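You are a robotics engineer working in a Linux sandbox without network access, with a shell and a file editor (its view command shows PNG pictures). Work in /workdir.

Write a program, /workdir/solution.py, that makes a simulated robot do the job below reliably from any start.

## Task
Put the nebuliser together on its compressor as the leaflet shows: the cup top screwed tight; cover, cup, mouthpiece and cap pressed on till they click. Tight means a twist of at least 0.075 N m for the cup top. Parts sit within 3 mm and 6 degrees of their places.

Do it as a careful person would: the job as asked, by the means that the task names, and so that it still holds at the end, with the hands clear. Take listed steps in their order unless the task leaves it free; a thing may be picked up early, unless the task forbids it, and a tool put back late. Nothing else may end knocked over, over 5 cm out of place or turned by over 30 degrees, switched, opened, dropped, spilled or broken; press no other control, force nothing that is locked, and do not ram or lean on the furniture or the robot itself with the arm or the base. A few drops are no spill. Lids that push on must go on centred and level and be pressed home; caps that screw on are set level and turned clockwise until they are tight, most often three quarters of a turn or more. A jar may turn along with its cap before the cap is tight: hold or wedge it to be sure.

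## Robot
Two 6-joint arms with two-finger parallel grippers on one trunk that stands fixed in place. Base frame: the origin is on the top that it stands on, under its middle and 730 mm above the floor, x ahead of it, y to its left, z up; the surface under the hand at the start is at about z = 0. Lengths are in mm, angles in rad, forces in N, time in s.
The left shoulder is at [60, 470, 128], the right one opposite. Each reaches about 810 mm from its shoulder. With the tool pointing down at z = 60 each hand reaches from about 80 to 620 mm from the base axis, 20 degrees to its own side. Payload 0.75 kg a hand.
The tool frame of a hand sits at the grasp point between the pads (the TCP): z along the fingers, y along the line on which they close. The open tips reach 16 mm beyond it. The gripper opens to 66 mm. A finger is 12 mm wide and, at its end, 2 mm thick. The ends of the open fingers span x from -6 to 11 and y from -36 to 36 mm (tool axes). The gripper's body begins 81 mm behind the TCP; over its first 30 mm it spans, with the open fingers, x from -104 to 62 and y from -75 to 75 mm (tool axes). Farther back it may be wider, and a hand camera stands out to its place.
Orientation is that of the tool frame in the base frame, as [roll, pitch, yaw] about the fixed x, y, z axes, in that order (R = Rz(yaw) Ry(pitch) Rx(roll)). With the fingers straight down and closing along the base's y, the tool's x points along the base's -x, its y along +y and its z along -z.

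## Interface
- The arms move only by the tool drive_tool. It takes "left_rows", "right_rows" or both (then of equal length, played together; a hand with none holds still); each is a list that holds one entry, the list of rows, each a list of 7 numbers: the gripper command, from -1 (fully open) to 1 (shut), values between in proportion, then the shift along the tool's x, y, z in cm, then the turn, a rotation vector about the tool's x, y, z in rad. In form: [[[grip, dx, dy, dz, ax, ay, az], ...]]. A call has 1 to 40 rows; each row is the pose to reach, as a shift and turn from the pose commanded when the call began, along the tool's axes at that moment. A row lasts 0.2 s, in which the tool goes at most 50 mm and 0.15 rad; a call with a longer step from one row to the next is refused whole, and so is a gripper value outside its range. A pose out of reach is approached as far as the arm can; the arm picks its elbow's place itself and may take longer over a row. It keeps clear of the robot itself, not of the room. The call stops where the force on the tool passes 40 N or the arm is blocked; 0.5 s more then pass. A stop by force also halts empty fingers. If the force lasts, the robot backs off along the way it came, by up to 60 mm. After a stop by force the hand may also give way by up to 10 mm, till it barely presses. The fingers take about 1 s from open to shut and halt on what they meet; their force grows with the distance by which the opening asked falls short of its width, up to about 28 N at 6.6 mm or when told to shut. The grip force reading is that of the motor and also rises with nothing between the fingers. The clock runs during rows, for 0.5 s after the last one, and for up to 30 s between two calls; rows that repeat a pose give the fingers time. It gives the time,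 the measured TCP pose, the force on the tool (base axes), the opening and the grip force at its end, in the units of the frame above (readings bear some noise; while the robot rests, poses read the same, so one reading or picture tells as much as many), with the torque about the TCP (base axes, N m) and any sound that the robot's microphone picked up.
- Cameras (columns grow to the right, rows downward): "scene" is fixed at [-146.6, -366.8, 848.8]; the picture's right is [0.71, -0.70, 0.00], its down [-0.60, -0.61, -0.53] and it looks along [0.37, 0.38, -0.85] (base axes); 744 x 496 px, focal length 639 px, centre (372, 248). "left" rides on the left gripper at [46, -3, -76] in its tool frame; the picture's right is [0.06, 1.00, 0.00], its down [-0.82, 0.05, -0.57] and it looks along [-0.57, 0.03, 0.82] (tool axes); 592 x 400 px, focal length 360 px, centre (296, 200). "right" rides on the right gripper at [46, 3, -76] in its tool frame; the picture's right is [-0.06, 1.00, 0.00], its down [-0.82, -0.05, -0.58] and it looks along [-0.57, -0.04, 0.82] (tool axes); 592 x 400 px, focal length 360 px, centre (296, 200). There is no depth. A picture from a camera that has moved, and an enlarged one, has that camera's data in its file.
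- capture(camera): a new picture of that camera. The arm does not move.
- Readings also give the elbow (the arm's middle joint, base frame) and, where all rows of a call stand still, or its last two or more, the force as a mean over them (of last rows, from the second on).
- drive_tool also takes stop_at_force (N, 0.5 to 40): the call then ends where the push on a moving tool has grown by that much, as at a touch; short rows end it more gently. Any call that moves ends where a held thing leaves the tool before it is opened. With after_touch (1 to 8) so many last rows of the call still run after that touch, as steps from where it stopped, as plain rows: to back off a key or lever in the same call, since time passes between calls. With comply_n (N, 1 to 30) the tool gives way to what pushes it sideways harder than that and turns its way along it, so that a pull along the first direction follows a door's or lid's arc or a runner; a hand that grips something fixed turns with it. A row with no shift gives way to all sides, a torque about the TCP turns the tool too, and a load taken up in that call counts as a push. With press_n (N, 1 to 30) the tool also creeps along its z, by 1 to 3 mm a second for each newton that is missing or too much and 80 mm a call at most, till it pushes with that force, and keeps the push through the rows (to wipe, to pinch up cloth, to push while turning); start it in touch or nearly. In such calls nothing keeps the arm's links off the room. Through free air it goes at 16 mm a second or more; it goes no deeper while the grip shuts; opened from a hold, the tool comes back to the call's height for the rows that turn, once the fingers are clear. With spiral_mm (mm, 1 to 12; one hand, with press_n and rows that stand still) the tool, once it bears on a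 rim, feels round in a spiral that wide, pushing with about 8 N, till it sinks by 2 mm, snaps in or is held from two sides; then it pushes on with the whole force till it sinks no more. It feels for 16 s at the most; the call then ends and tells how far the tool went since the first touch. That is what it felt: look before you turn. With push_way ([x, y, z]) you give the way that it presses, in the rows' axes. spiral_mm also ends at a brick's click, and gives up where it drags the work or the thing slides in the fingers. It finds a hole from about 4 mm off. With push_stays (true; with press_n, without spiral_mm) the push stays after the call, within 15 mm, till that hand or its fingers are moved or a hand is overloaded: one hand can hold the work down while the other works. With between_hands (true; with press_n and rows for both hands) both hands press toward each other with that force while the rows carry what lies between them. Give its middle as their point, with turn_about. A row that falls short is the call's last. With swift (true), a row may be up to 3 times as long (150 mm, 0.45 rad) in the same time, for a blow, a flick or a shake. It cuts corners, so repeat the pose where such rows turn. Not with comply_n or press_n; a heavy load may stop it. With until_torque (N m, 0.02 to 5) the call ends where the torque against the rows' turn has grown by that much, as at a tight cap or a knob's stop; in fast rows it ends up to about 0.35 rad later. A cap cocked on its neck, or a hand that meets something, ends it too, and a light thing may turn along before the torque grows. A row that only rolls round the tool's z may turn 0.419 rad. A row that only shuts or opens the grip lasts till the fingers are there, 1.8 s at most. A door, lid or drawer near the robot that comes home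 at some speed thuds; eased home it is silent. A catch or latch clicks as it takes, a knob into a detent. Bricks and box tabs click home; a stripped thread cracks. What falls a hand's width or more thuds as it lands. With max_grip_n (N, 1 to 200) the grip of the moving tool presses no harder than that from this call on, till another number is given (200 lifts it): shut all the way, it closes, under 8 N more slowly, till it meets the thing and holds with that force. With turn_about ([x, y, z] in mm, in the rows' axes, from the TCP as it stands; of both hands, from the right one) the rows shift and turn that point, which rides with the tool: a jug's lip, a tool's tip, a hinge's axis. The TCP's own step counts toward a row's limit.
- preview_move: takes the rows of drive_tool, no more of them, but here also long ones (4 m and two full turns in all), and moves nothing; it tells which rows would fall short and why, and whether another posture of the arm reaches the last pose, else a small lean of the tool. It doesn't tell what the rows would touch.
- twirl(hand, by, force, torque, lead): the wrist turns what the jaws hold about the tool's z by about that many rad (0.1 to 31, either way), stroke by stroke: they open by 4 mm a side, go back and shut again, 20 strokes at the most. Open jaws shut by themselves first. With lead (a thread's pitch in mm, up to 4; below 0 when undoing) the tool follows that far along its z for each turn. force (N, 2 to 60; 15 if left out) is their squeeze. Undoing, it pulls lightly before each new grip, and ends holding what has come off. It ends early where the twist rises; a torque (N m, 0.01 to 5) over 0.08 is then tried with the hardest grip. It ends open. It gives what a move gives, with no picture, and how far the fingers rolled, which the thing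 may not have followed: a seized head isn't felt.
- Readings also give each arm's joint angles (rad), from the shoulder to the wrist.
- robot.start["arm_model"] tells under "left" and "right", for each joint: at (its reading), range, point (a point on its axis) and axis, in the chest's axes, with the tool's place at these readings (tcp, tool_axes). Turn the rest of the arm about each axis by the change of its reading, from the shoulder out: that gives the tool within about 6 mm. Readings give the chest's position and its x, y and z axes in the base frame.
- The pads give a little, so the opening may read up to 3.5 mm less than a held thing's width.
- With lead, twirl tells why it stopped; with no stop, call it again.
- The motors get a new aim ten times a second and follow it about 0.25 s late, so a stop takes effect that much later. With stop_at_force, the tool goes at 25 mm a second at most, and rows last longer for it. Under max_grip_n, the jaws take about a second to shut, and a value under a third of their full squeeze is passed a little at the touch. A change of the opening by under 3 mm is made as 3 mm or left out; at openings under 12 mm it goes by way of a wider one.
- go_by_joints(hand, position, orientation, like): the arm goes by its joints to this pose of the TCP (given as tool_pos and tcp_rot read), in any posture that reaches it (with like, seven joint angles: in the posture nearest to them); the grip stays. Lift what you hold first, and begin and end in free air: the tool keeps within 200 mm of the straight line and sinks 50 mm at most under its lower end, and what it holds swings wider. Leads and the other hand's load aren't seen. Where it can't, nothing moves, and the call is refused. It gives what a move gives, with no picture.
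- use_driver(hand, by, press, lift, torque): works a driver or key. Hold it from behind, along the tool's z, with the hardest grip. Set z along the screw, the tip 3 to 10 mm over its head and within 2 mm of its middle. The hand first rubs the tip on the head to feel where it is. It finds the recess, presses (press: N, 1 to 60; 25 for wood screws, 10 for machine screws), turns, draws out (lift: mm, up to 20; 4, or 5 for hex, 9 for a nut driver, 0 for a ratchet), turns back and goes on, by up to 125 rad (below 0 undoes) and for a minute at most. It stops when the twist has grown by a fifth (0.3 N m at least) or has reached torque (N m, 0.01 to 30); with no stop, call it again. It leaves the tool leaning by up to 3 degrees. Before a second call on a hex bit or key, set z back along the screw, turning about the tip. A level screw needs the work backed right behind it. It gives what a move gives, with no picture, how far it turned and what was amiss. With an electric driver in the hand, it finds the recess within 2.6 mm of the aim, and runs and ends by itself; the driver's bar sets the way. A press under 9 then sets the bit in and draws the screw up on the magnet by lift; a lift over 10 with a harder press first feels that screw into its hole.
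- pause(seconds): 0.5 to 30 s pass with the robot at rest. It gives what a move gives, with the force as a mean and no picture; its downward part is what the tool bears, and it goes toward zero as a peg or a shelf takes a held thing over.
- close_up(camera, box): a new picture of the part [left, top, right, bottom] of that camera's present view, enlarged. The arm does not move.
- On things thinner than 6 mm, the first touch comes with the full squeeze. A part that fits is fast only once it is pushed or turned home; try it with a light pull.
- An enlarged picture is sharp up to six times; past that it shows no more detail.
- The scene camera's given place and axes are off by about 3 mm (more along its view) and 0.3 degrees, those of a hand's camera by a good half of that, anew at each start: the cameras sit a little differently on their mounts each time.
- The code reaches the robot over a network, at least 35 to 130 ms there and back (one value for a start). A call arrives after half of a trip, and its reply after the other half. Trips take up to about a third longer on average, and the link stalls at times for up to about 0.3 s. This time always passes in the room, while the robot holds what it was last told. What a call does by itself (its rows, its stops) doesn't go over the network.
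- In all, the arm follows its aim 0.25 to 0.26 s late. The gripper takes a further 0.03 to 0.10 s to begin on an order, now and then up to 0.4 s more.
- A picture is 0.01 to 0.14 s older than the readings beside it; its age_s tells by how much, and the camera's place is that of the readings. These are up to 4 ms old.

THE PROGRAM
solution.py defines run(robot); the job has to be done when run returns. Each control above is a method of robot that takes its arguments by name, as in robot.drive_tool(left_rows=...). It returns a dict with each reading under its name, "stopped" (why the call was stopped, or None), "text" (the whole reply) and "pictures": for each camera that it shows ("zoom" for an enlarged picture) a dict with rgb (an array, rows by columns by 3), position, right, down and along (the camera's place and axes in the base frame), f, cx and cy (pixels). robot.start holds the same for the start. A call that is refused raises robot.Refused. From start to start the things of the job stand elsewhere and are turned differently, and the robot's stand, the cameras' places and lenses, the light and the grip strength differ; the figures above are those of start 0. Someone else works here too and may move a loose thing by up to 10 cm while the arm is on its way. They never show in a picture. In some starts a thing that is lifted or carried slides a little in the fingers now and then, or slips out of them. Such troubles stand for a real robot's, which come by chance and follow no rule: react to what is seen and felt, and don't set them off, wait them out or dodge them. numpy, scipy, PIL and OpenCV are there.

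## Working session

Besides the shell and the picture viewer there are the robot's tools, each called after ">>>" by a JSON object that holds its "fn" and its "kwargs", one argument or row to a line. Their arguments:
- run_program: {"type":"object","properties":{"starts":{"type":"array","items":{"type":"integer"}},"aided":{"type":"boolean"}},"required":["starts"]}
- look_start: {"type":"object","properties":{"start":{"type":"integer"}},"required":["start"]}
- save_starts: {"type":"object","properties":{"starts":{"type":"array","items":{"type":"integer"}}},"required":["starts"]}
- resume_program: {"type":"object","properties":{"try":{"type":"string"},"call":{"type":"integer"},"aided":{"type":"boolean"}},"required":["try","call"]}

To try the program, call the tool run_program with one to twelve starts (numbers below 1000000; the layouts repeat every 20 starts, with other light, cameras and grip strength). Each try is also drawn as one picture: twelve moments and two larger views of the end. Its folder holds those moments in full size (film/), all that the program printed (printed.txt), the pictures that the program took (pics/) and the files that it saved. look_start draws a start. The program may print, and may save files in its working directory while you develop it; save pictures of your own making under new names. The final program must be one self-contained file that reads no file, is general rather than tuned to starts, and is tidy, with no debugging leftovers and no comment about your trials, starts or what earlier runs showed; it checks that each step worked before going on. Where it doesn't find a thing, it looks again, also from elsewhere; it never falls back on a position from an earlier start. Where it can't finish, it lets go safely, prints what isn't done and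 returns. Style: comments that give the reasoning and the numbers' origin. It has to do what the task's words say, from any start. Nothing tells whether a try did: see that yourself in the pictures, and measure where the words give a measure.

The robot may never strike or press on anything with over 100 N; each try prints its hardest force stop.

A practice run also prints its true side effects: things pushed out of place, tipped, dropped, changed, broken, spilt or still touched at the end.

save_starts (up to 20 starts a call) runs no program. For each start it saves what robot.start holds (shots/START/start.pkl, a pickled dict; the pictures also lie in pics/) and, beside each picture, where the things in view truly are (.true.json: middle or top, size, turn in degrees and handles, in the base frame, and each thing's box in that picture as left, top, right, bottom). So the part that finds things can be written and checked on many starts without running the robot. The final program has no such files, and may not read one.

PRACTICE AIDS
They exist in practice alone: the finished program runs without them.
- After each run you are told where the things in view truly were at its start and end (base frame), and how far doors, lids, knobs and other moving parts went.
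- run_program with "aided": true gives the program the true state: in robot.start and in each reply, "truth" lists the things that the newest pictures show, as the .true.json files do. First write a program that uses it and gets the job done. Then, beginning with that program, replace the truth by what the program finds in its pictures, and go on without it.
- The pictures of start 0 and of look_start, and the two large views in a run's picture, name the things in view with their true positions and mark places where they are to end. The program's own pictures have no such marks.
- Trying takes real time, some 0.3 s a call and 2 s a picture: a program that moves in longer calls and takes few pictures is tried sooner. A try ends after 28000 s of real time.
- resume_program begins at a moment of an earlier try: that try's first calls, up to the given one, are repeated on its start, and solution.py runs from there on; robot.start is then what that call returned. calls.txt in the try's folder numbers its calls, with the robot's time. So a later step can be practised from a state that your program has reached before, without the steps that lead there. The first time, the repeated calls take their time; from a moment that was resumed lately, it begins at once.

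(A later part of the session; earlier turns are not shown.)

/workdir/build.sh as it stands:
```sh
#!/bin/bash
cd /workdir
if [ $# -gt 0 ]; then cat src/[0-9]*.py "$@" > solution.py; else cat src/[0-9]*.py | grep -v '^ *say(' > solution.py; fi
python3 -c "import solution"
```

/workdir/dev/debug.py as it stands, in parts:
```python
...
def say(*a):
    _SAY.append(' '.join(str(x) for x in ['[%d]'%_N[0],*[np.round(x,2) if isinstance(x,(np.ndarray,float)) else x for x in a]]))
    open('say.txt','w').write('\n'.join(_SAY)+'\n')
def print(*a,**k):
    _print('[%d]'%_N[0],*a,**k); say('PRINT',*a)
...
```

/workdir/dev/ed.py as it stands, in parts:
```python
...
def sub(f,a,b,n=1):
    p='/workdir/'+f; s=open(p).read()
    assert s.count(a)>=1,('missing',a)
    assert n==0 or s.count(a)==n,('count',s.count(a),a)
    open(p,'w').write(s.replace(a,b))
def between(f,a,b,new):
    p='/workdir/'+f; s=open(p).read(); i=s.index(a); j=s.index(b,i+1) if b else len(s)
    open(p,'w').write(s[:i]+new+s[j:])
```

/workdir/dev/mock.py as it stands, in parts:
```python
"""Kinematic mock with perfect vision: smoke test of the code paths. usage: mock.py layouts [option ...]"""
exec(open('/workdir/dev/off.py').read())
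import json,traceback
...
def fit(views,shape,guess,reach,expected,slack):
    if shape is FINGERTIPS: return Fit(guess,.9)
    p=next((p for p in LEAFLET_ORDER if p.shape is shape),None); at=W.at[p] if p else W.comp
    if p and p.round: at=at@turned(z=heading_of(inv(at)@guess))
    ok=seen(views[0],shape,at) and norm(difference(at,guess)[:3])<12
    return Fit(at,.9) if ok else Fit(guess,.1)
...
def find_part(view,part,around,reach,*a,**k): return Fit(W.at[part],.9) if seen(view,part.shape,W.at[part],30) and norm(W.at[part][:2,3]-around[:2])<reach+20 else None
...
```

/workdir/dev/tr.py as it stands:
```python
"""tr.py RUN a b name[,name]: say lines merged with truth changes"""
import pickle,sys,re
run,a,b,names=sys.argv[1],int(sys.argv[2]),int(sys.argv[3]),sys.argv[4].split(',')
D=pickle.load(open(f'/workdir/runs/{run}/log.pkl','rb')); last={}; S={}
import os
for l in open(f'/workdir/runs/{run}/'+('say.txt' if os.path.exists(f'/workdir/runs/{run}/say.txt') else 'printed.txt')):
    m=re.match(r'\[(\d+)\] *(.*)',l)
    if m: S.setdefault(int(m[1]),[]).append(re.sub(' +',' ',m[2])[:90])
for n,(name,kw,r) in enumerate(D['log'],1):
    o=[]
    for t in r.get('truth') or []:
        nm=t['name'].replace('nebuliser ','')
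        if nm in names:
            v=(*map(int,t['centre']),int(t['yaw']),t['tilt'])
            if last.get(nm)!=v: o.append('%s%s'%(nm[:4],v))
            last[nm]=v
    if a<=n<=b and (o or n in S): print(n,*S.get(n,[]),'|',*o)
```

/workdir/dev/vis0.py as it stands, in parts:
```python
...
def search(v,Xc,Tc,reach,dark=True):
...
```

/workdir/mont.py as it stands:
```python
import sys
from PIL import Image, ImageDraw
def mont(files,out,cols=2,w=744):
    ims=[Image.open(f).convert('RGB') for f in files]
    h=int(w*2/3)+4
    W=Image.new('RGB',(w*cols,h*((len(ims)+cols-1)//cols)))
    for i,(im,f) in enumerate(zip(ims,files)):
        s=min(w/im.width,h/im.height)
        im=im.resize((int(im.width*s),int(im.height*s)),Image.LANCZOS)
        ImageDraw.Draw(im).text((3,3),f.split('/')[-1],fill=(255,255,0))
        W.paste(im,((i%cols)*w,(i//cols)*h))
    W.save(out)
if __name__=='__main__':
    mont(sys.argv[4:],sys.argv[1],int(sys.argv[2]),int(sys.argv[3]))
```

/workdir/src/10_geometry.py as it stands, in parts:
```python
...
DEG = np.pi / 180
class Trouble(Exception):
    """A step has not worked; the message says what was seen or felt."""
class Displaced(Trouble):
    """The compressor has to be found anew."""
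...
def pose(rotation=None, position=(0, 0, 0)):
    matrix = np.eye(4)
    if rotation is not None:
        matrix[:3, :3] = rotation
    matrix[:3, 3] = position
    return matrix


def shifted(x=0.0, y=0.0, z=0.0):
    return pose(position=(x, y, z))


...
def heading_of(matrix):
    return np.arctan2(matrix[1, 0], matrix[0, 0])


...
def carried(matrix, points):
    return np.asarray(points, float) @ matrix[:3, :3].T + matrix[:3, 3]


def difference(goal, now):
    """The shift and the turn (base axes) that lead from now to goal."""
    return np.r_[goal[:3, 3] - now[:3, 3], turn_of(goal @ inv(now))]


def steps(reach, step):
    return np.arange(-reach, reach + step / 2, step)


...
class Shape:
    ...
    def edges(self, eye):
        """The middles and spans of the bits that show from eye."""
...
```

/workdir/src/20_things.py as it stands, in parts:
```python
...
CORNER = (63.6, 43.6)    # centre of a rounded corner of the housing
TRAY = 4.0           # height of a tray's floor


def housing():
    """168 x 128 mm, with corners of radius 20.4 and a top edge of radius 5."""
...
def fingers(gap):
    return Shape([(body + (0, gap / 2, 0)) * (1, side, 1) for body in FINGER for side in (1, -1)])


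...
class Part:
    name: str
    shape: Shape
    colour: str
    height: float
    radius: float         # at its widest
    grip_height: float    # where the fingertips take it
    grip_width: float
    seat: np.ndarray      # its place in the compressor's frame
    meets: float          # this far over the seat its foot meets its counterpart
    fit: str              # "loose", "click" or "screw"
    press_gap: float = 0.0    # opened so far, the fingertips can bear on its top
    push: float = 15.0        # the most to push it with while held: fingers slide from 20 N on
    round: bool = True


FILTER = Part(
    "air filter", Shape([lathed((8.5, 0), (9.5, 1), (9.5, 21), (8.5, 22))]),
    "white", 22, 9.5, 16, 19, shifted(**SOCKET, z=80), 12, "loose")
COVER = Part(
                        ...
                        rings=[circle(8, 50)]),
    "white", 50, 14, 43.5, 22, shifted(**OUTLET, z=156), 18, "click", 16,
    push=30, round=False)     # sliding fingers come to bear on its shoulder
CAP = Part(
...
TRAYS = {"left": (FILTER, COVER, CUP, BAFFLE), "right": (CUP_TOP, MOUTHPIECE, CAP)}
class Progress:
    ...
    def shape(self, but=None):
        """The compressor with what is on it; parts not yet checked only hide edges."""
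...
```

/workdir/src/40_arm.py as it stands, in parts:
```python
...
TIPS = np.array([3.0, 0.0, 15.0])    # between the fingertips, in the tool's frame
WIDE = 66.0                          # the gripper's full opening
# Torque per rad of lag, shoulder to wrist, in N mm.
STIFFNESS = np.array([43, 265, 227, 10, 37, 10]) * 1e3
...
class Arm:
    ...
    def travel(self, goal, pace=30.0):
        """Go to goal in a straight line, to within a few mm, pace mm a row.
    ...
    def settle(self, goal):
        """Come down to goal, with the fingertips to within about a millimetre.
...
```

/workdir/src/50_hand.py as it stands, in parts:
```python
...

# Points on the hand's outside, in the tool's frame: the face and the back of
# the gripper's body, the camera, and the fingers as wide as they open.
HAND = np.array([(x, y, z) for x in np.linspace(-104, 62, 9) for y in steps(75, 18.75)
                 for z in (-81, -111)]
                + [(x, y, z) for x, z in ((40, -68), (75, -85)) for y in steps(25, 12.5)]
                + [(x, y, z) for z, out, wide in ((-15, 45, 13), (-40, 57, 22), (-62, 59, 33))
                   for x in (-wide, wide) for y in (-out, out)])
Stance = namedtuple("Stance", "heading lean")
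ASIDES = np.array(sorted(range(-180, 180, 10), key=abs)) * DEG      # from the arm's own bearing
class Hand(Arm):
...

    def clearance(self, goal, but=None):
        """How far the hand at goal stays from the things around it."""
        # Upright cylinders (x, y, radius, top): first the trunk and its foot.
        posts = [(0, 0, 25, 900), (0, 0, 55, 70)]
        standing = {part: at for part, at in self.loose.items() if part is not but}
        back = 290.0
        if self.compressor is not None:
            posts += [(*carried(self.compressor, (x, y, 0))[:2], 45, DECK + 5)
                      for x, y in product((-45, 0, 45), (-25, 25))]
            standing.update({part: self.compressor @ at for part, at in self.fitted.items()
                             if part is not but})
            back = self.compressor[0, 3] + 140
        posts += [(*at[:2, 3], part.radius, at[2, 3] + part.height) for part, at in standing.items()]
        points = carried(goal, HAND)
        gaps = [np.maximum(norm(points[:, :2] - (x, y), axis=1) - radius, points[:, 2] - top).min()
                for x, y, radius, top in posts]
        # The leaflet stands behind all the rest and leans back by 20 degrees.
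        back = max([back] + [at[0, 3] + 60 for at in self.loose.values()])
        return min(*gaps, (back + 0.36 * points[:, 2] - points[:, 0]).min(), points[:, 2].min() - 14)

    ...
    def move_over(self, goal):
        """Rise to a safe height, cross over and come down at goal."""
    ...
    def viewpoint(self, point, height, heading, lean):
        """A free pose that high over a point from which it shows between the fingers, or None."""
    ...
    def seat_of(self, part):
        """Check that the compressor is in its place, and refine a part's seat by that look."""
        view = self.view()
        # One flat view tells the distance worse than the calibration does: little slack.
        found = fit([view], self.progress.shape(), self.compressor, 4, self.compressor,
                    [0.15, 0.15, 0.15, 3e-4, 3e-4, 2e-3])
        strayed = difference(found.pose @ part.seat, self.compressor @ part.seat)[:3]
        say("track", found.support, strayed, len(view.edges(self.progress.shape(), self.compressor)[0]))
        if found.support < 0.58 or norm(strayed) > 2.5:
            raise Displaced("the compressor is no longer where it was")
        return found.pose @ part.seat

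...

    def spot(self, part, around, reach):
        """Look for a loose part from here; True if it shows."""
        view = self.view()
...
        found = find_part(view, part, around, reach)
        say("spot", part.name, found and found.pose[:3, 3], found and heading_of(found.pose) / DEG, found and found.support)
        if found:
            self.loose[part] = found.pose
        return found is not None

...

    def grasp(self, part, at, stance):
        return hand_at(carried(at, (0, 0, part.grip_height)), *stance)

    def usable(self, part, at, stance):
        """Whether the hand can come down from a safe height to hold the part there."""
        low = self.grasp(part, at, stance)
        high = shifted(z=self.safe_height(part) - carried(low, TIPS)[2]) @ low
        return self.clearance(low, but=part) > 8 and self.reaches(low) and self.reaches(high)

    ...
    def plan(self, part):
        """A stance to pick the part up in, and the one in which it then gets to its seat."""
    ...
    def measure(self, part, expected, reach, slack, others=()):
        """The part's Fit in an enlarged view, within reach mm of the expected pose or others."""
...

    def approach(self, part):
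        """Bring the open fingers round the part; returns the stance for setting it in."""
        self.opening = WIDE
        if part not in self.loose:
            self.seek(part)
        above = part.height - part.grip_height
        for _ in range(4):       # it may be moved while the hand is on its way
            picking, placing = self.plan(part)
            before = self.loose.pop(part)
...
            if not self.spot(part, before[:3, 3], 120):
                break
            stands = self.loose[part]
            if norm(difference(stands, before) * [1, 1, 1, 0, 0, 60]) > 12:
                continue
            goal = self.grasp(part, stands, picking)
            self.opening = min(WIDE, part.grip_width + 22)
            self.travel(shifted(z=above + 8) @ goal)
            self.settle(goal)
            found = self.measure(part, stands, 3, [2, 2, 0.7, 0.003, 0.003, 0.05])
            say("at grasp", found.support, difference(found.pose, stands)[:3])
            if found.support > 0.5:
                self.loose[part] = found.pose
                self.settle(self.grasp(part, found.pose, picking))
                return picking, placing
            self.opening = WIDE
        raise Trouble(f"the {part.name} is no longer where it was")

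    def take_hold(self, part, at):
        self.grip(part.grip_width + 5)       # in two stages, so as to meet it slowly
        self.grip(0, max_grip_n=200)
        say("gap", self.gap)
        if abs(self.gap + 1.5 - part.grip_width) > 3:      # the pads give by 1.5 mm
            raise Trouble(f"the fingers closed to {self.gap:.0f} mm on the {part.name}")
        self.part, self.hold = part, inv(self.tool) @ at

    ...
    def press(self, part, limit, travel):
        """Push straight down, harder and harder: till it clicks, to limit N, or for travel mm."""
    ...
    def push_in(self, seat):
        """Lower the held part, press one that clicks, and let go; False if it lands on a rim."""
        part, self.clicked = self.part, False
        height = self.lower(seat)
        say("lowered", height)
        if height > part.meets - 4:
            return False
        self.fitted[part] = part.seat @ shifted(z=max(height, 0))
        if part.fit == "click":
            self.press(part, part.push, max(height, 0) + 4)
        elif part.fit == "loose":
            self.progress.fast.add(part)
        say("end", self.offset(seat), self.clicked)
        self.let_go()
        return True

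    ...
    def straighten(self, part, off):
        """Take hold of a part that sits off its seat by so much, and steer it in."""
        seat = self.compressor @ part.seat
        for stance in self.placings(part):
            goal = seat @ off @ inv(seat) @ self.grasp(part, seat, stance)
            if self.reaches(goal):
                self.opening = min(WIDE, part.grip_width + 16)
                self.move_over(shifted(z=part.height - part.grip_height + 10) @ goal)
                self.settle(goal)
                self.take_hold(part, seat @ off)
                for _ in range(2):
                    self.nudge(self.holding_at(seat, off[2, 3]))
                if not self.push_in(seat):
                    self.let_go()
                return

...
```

```bash
cd /workdir && python3 dev/tr.py 022_start22 0 110 "cup,filter tray,baffle" | grep -v " step \| press \| cal " | cut -c1-170; echo; python3 dev/tr.py 022_start25 322 372 "mouthpiece,compressor" | cut -c1-170; echo; python3 dev/tr.py 022_start24 370 390 "mouthpiece tray,compressor" | cut -c1-170;  python3 dev/tr.py 022_start23 410 430 "valve cap" | cut -c1-170
```

```text
1 | baff(385, 237, 29, -89, 0) cup(385, 157, 32, -89, 0) filt(338, 192, 7, -89, 0)
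18 seek air filter [288.05 146.48 4.05] 0.92 seek filter cover [289.93 230.9 2.95] 0.83 seek cup None None seek baffle [386.68 234.91 3.92] 0.88 plan air filter -54.83 -6
21 spot air filter [350.02 130.34 5. ] -2.14 0.81 plan air filter -49.52 -67.89 12.0 |
25 spot air filter [349.8 130.13 5.17] 1.05 0.91 |
26 | baff(391, 236, 29, -88, 0) cup(395, 157, 33, -85, 3) filt(346, 191, 7, -88, 0)
27 | cup(402, 160, 34, -84, 21)
28 | baff(392, 237, 29, -92, 0) cup(401, 203, 25, 124, 90)
29 | cup(404, 199, 25, 124, 90)
31 at grasp 0.99 [ 7.21 -0.15 -0.72] |
36 gap 17.3 |
41 track 0.92 [ 0.14 -0.21 -0.18] 415 |
43 hold 0.95 [ 1.12 -0.33 0.27 -0.15 0.07 -0.01] grip point [ 2.17 0.33 14.27] 17.3 |
63 track 0.79 [ 0.22 -0.14 0.2 ] 548 |
64 inspect air filter 0.81 [ 0.45 -0.22 0.8 ] [-0.01 0.51 -0.25] DONE air filter plan filter cover -46.13 -67.89 12.0 |
67 spot filter cover [297.21 229.26 5.17] -1.25 0.96 |
72 at grasp 0.97 [-0.27 0.09 0.32] |
74 gap 32.0 |
79 track 0.88 [ 0.42 -0.55 0.54] 306 |
81 hold 0.95 [ 0.75 -0.17 -0.27 -0.25 -0.17 0.12] grip point [ 3.58 0.23 14.94] 32.0 |
100 end [ 0.19 0.16 -1.21] True |
106 track 0.93 [ 0.01 0.25 -0.05] 421 |
107 inspect filter cover 0.96 [ 0.4 0.03 -0.04] [-0.05 0.29 0.29] DONE filter cover |
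109 seek cup None None |

322 cal 0.78 [1.63 1.71 1.07 1.75 3.45 2.91] |
324 cal 0.87 [2.1 1.29 1.19 1.92 3.7 2.8 1.24] errors [-0.01 0.54 -0.56 -1.76 -0.18 5.14 0.27 -0.03 0.78] [-0.04 0.44 0.2 ] [189.41 -10.1 |
326 track 0.86 [ 0.33 -0.27 -0.14] 206 |
327 inspect cup top 0.95 [ 0.87 -0.31 -0.36] [ 0.09 0.4 -0.53] DONE cup top plan mouthpiece -110.51 85.41 12.0 |
332 spot mouthpiece [ 166.05 -290.79 4.23] -106.51 0.77 |
337 at grasp 0.78 [ 0.28 0.39 -0.08] |
338 | mout(141, -289, 29, -95, 1)
339 gap 26.1 PRINT With the mouthpiece: the fingers closed to 26 mm on the mouthpiece |
340 | mout(141, -289, 29, -95, 0)
345 seek mouthpiece [ 167.33 -290.41 2.87] 0.79 seek valve cap None None plan mouthpiece -108.6 75.41 12.0 |
350 spot mouthpiece [ 165.78 -290.69 4.03] -94.37 0.81 |
355 at grasp 0.78 [0.03 0.68 0.24] |
361 gap 20.5 |
362 | mout(142, -288, 53, -95, 1)
363 | mout(142, -286, 220, -95, 1)
364 | mout(164, -160, 222, -10, 11)
365 | mout(206, 27, 223, 88, 0)
366 | mout(205, 30, 223, 89, 0)
367 track 0.52 [-0.12 0.23 0.01] 140 PRINT With the mouthpiece: the compressor is no longer where it was |
368 | mout(169, -135, 220, 5, 11)
369 | mout(140, -284, 220, -93, 0)
370 | mout(140, -285, 219, -94, 0)
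371 | mout(140, -288, 59, -94, 0)
372 hold 0.81 [-0.13 0.25 -0.06 0.33 -0.33 -0.08] grip point [ 2.5 -0.11 15.34] 20.5 |

372 track 0.83 [0.15 0.56 0.23] 414 |
373 inspect mouthpiece 0.87 [-0.1 0.08 0.23] [ 1.42 -0.76 -0.79] DONE mouthpiece plan valve cap 61.88 73.18 12.0 |
376 spot valve cap [ 183.75 -242.71 3.11] 0.74 0.96 |
381 at grasp 0.99 [-0.19 -0.19 -0.07] |
383 gap 27.1 |
388 track 0.57 [-0.11 0.27 -0.1 ] 315 PRINT With the valve cap: the compressor is no longer where it was |
413 track 0.75 [-0.12 0.17 -0.18] 486 |
414 inspect mouthpiece 0.84 [-0.27 -0.25 -0.31] [0.39 1.33 1.3 ] DONE mouthpiece |
416 seek valve cap None None |
418 seek valve cap [ 116.11 -177.05 3.25] 0.88 plan valve cap 79.18 79.38 12.0 |
420 | valv(120, -269, 12, -84, 0)
421 spot valve cap None None None PRINT With the valve cap: the valve cap is no longer where it was |
425 seek valve cap [ 116.89 -270.99 3.44] 0.79 plan valve cap 74.09 79.38 12.0 |
428 spot valve cap [ 118.31 -271.47 2.13] 0.15 0.96 |
```

View /workdir/runs/022_start22/film.png

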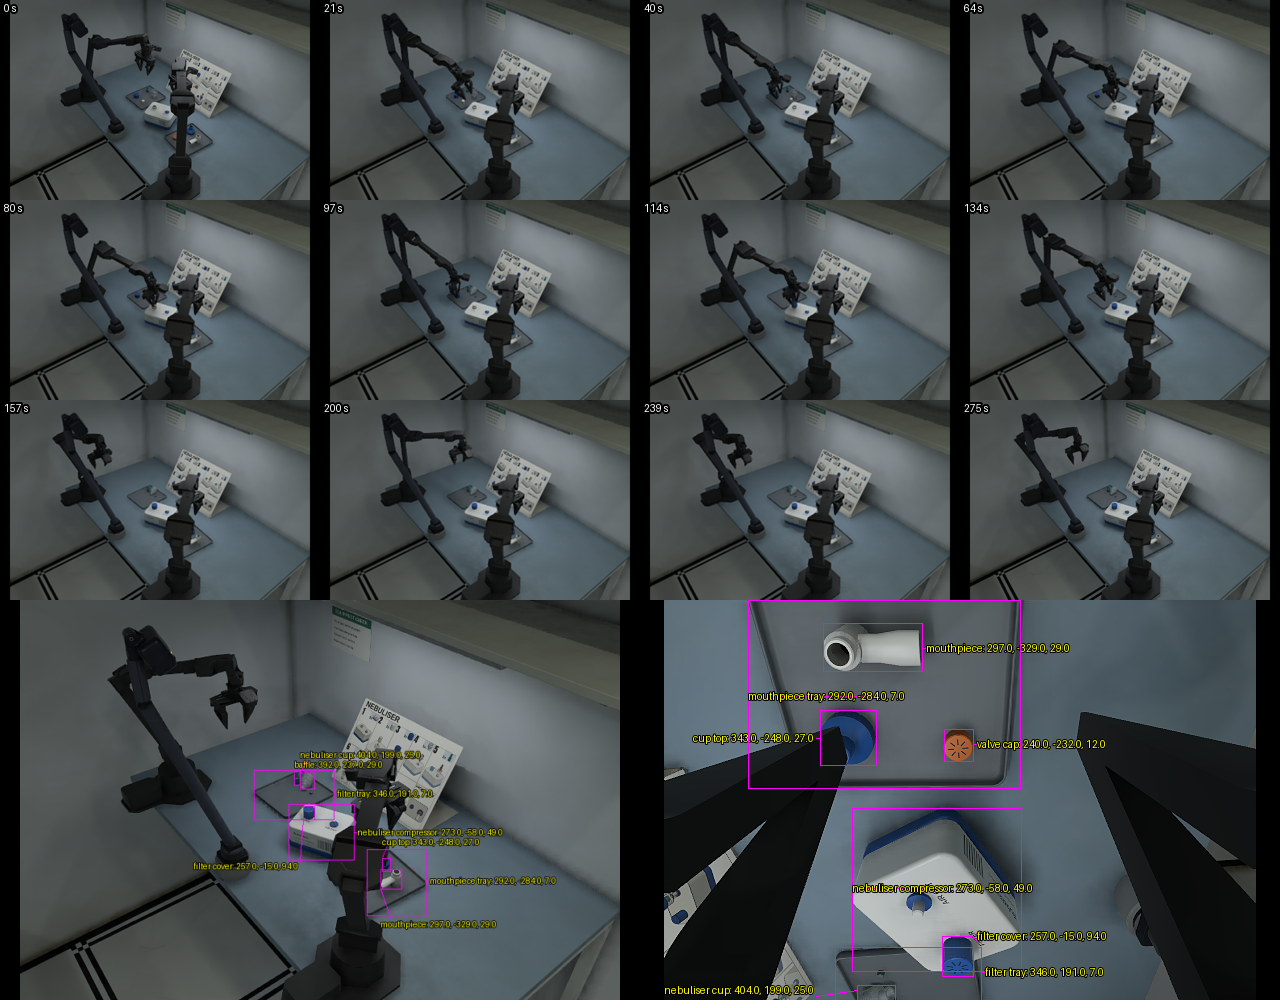

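```bash
cd /workdir && python3 mont.py pics/m.png 2 800 runs/022_start25/o0367_comp.jpg runs/022_start24/o0388_comp.jpg; for k in track hold "at grasp" inspect spot seek; do echo -n "$k: "; cat runs/02[12]*/say.txt | grep "\] $k " | grep -v None | python3 -c "
import sys,re,numpy as np
k='$k'
v=[(float(re.findall(r'(?<![\d.-])[01]\.\d+',l)[-1 if k in('spot','seek') else 0]),re.sub(r'[^a-z ]','',l).split()[-1]) for l in sys.stdin]
print(len(v),*['%s %.2f'%(b,a) for a,b in sorted(v)[:12]],sep=', ')"; done; python3 dev/tr.py 022_start34 140 212 cup | grep -v " step " | cut -c1-130
```

```text
track: 143, track 0.33, track 0.52, track 0.57, track 0.57, track 0.59, track 0.62, track 0.64, track 0.65, track 0.67, track 0.70, track 0.71, track 0.72
hold: 59, point 0.74, point 0.77, point 0.78, point 0.78, point 0.79, point 0.80, point 0.80, point 0.80, point 0.81, point 0.82, point 0.83, point 0.85
at grasp: 58, grasp 0.72, grasp 0.74, grasp 0.76, grasp 0.77, grasp 0.78, grasp 0.78, grasp 0.78, grasp 0.78, grasp 0.78, grasp 0.78, grasp 0.79, grasp 0.85
inspect: 83, mouthpiece 0.65, cup 0.76, cup 0.77, cup 0.77, cup 0.78, cup 0.78, cup 0.78, cup 0.79, cup 0.79, cup 0.79, cup 0.80, cup 0.80
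spot: 60, cup 0.62, cup 0.71, cup 0.73, cup 0.74, cup 0.74, cup 0.76, mouthpiece 0.76, cup 0.77, mouthpiece 0.77, cup 0.78, filter 0.80, mouthpiece 0.80
seek: 60, baffle 0.57, mouthpiece 0.58, baffle 0.61, baffle 0.63, baffle 0.63, cup 0.63, cup 0.65, cup 0.66, cap 0.71, cover 0.71, top 0.71, cup 0.72
153 press [ 0.1 -0.1 -0.09] [-5.2 10.1 8.5] |
154 press [ 0.2 -0.2 -0.09] [ 0.4 -0.9 14.5] | cup(288, 24, 113, -105, 0)
155 press [ 0.2 -0.3 -0.1] [-4.6 7.5 12.6] |
156 press [ 0.1 -0.1 -0.1] [-1. 2. 14.2] | cup(288, 25, 113, -105, 0)
157 press [ 0.01 0.1 -0.22] [ 3.5 -6. 20.7] |
158 end [-0.43 -0.32 0.92] False | cup(288, 24, 113, -105, 0)
164 track 0.92 [ 0.01 -0.03 -0.25] 336 |
165 inspect cup 0.77 [-1.29 -0.44 0.68] [-0.24 1.03 -1.21] |
175 | cup(288, 24, 114, -105, 2)
176 | cup(287, 24, 114, -105, 3)
177 press [-0.4 -0.41 -0.22] [-7.7 12.9 1.4] | cup(287, 24, 114, -105, 4)
178 press [-0.09 -1.4 -0.1 ] [ 0.1 -2.3 10. ] | cup(287, 23, 114, -105, 4)
179 press [-0.7 -0.41 -0.53] [-4.2 5.1 9.1] | cup(287, 24, 114, -105, 4)
180 press [-0.7 -0.41 -0.53] [-1.3 2.5 11.5] |
181 press [-0.71 -0.61 -0.42] [ 2.3 -7.6 20.2] | cup(287, 24, 114, -104, 4)
182 press [-0.71 -0.61 -0.42] [-0.3 -3.1 18.2] |
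183 press [-0.71 -0.51 -0.42] [-1.3 -0.2 18.6] |
184 press [-0.8 -0.11 -0.44] [-7.1 7.7 15.1] | cup(287, 24, 114, -105, 4)
185 press [-0.8 -0.01 -0.44] [-0.2 -2.7 22.6] |
186 press [-0.8 -0.11 -0.44] [-2.7 0.8 23. ] |
187 press [-0.5 -0.61 -0.54] [ 1.5 -8.6 30.2] | cup(287, 24, 114, -104, 4)
188 press [-0.5 -0.71 -0.52] [ 0. -5.8 29.7] |
189 !! drive_tool ['stopped in row 1 (left hand): the force on the tool passed its limit at 40 |
190 PRINT With the cup: it is on its seat, but not fast | cup(288, 25, 113, -105, 0)
194 track 0.93 [ 0.13 -0.03 -0.15] 340 |
195 inspect cup 0.76 [-0.89 -0.68 0.61] [-0.45 1. -1.39] |
201 | cup(288, 24, 113, -105, 1)
203 | cup(288, 24, 113, -104, 1)
204 press [ 0.01 0.3 -0.12] [ 4.7 -10.2 15.7] | cup(288, 24, 113, -104, 0)
205 press [ 0.11 0.3 -0.12] [ 5.8 -9.3 18. ] |
206 press [-0.21 0.3 -0.11] [ 4.8 -10.2 17.6] |
207 press [-0.31 0.3 -0.2 ] [ 4.7 -8.9 19.7] |
208 press [-0.31 0.3 -0.11] [-1. 0.5 17.7] |
209 !! drive_tool ['heard: snap'] press [-0.19 0.61 -1.42] [-1. 1.2 19.5] | cup(288, 24, 112, -104, 0)
210 | cup(288, 25, 112, -104, 0)
```

View /workdir/pics/m.png

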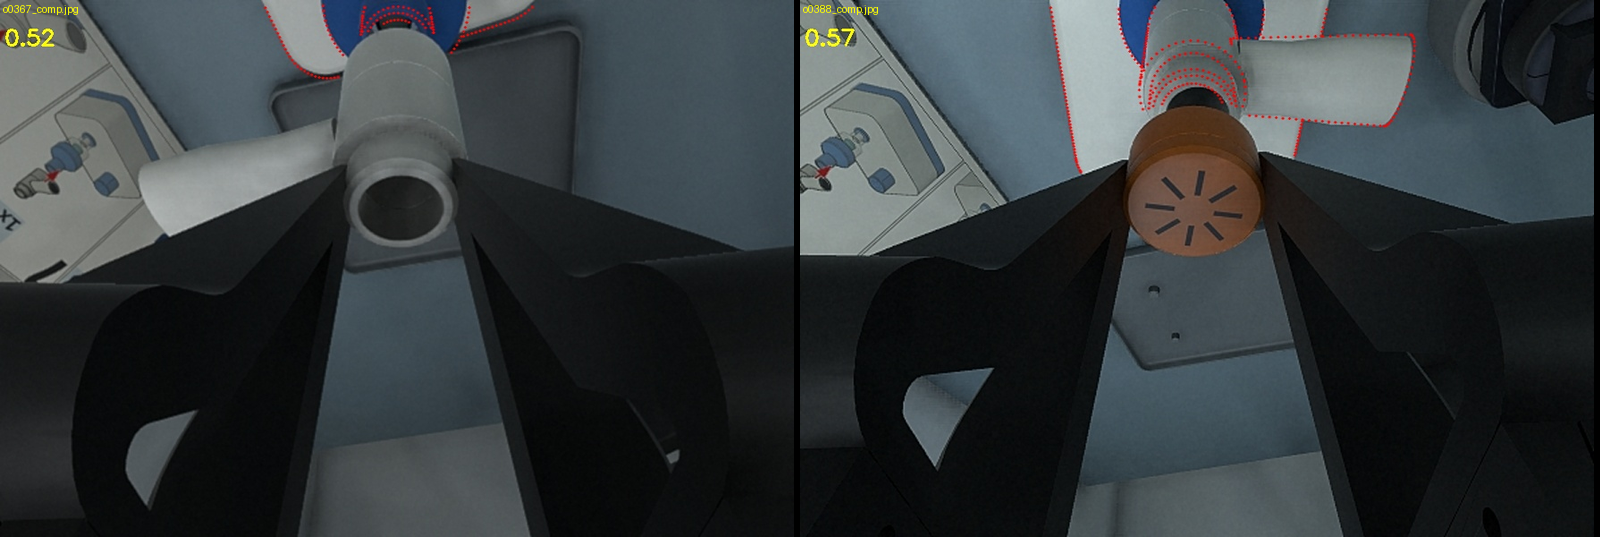

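```bash
cd /workdir && cat > dev/clicks.py <<'E'
import sys,re,glob
for f in sorted(sum((glob.glob(f'/workdir/runs/{a}*/say.txt') for a in sys.argv[1:]),[])):
    o=[];F=[0];how='grip';tw=''
    for l in open(f):
        m=re.search(r'plan ([a-z ]+) \S+ \S+ (\d+)',l)
        if m: part=m[1].split()[-1][:5]+m[2]; how='g'; F=[0]
        if ' inspect ' in l: how='T'; F=[0]
        if ' press ' in l or ' step ' in l: F.append(float(re.findall(r'-?\d+\.?\d*',l)[-1]))
        if 'heard' in l: o.append('%s %s%.0f%s'%(part,how,max(F[-3:]),'' if 'snap' in l else '!'+l.split('heard')[1][:12]))
        if ' twist ' in l: tw+=l.split()[-1]+' '
        if 'left the tool' in l: o.append('SLIP '+part)
    print(f.split('/')[-2],*o,'tw',tw,sep=' | ')
E
python3 dev/clicks.py 021 022; grep -h "\] hold" runs/02[12]*/say.txt | python3 -c "
import sys,re,numpy as np
np.set_printoptions(suppress=True,precision=2)
V=np.array([[float(x) for x in re.findall(r'-?\d+\.?\d*',l)] for l in sys.stdin]); print(V.mean(0)[2:],V.std(0)[2:],V.min(0)[2:],V.max(0)[2:],sep='\n')"
```

```text
021_start25 | cover12 g15 | cup12 T16 | tw | 0.0 
021_start30 | cover16 g11 | cup36 T15 | mouth12 T20 | cap12 T25 | tw | 0.0 
021_start34 | cover16 g14 | cup12 T22 | tw | -4.0 
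022_start21 | cover28 g13 | cup24 T22 | mouth12 g22 | cap12 T17 | tw | -3.0 
022_start22 | cover12 g9 | tw | 
022_start23 | cover12 T17 | cup12 T16 | mouth12 g25 | cap12 T20 | tw | -3.27 
022_start24 | cover12 g14 | cup20 T18 | mouth12 g18 | cap12 T20 | tw | -0.0 
022_start25 | cover12 T15 | cup12 g15 | mouth12 g20 | cap12 T20 | tw | 4.05 
022_start34 | cover16 g14 | cup12 T20 | mouth20 g20 | cap20 T14 | tw | -2.02 
[ 0.26  0.04 -0.06 -0.01  0.01 -0.01  2.81 -0.11 14.53 28.06]
[ 0.59  0.41  0.53  0.37  0.34  0.36  0.7   0.24  0.67 12.12]
[-1.1  -0.93 -2.69 -1.5  -1.5  -2.46  1.42 -0.58 12.97 10.5 ]
[ 1.76  1.47  0.78  1.55  0.98  0.92  4.87  0.33 16.75 48.  ]
```

```bash
cd /workdir && cat > /tmp/e.py <<'E'
import sys; sys.path.insert(0,'/workdir/dev')
from ed import *
t='src/20_things.py'; f='src/50_hand.py'
sub(t,'"white", 50, 14, 43.5,','"white", 50, 14, 45,')
sub(t,"push: float = 15.0 ","push: float = 20.0 ")
sub(t,"push=30,","push=31,")
sub(f,"""            self.press(part, part.push, max(height, 0) + 4)
""","""            # Leaning fingers slide off sideways, and sooner.
            self.press(part, part.push * self.hold[2, 2] ** 2, max(height, 0) + 4)
""")
between(f,"# Points on the hand's outside","Stance = ",'''# Points on the hand's outside, in the tool's frame: the face and the back of
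# the gripper's body, the camera, and the outer corners of the shut fingers.
BODY = np.array([(x, y, z) for x in np.linspace(-104, 62, 9) for y in steps(75, 18.75)
                 for z in (-81, -111)]
                + [(x, y, z) for x, z in ((40, -68), (75, -85)) for y in steps(25, 12.5)])
KNUCKLES = np.vstack([np.linspace((tip, 2 * side, 16), (root, 26 * side, -45), 7)
                      for tip, root in ((-2, -24), (3, 0), (8, 25)) for side in (-1, 1)])
''')
sub(f,'''    def clearance(self, goal, but=None):
        """How far the hand at goal stays from the things around it."""''','''    def clearance(self, goal, but=None):
        """How far the hand at goal stays from the things around it, but a part that it opens for."""''')
sub(f,"""        points = carried(goal, HAND)
""","""        spread = np.sign(KNUCKLES) * (0, (but.opening if but else WIDE) / 2, 0)
        points = carried(goal, np.r_[BODY, KNUCKLES + spread])
""")
sub(f,"""        return min(*gaps, (back + 0.36 * points[:, 2] - points[:, 0]).min(), points[:, 2].min() - 14)""",
"""        gaps.append((back + 0.36 * points[:, 2] - points[:, 0]).min())
        return min(*gaps, points[:len(BODY), 2].min() - TRAY_RIM)""")
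sub(t,"""TRAY = 4.0           # height of a tray's floor
""","""TRAY = 4.0           # height of a tray's floor
TRAY_RIM = 14.0
WIDE = 66.0          # the gripper's full opening
""")
sub('src/40_arm.py',"""WIDE = 66.0                          # the gripper's full opening
""","")
sub(t,"""    round: bool = True
""","""    round: bool = True

    @property
    def opening(self):
        return min(WIDE, self.grip_width + 18)
""")
sub(f,"min(WIDE, part.grip_width + 22)","part.opening")
sub(f,"min(WIDE, part.grip_width + 16)","part.opening")
sub(f,"return self.clearance(low, but=part) > 8 and","return self.clearance(low, but=part) > 6 and")
between(f,"        # One flat view tells","        return found.pose @ part.seat",'''        shape, known = self.progress.shape(), self.compressor
        # One flat view tells the distance worse than the calibration does, so it gets
        # little slack.  If much slack makes a clearly better fit, the compressor has moved.
        found = fit([view], shape, known, 4, known, [0.15, 0.15, 0.15, 3e-4, 3e-4, 2e-3])
        free = fit([view], shape, known, 8, known, [5, 5, 0.15, 3e-4, 3e-4, 0.05])
        strayed = difference(found.pose @ part.seat, known @ part.seat)[:3]
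        say("track", found.support, free.support, strayed, len(view.edges(shape, known)[0]))
        if found.support < max(0.4, free.support - 0.12) or norm(strayed) > 2.5:
            raise Displaced("the compressor is no longer where it was")
''')
between(f,"    def spot(","    def grasp(",'''    def awaited(self):
        """The parts that should still stand on this hand's side."""
        return [part for part in TRAYS[self.side] if part not in self.fitted]

    def spot(self, parts, around, reach):
        """Look for loose parts from here, and note where they stand."""
        view = self.view()
        view.screens.append((self.progress.shape(), self.compressor))
        for part in parts:
            found = find_part(view, part, around, reach)
            say("spot", part.name, found and found.pose[:3, 3], found and heading_of(found.pose) / DEG, found and found.support)
            if found:
                self.loose[part] = found.pose

    def seek(self, part):
        """Look over this side of the table for the part, and for those that may be in the way."""
        for x, y in ((250, 230), (140, 230), (350, 230), (250, 330), (250, 130), (120, 330), (370, 330)):
            missing = [other for other in self.awaited() if other not in self.loose]
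            point = np.array([x, y * self.outward, 0.0])
            goal = self.viewpoint(point, 230, self.inward, -12 * DEG)
            if missing and goal is not None:
                self.move_over(goal)
                self.spot(missing, point, 200)
        if part not in self.loose:
            raise Trouble(f"the {part.name} is not to be seen")

''')
sub(f,"""            if not self.spot(part, before[:3, 3], 120):
                break
""","""            self.spot([part], before[:3, 3], 120)
            if part not in self.loose:
                break
""")
sub(f,"""            if norm(difference(stands, before) * [1, 1, 1, 0, 0, 60]) > 12:
                continue
""","""            if norm(difference(stands, before) * [1, 1, 1, 0, 0, 60]) > 12:
                break
""")
between(f,"    def approach(","    def take_hold(",'''    def approach(self, part):
        """Bring the open fingers round the part; returns the two stances of its plan."""
        above = part.height - part.grip_height
        for _ in range(4):       # it may be moved while the hand is on its way
            self.opening = WIDE
            if part not in self.loose:
                self.seek(part)
            picking, placing = self.plan(part)
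            before = self.loose.pop(part)
            self.move_over(self.grasp(part, before, picking) @ shifted(24, 0, -above - 35))
            self.spot([part], before[:3, 3], 40)
            stands = self.loose.get(part)
            if stands is not None and norm(difference(stands, before) * [1, 1, 1, 0, 0, 60]) < 12:
                goal = self.grasp(part, stands, picking)
                self.opening = part.opening
                self.travel(shifted(z=above + 8) @ goal)
                self.settle(goal)
                found = self.measure(part, stands, 3, [2, 2, 0.7, 0.003, 0.003, 0.05])
                say("at grasp", found.support, difference(found.pose, stands)[:3])
                if found.support > 0.5:
                    self.loose[part] = found.pose
                    self.settle(self.grasp(part, found.pose, picking))
                    return picking, placing
            self.loose.clear()   # whoever moved it may have moved its neighbours too
        raise Trouble(f"the {part.name} does not stay where it was seen")

''')
E
python3 /tmp/e.py; python3 dev/mock.py "[2,11,13]"; ./build.sh dev/debug.py
```

```text
layout 2
With the baffle: the left hand has no way to bring the baffle to its seat
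With the baffle: the left hand has no way to bring the baffle to its seat
With the baffle: the left hand has no way to bring the baffle to its seat
With the baffle: the left hand has no way to bring the baffle to its seat
With the baffle: the left hand has no way to bring the baffle to its seat
Not done: baffle, cup top, mouthpiece, valve cap
   calls 198 6s
layout 11
The nebuliser is put together.
   calls 438 11s
layout 13
The nebuliser is put together.
   calls 433 13s
```

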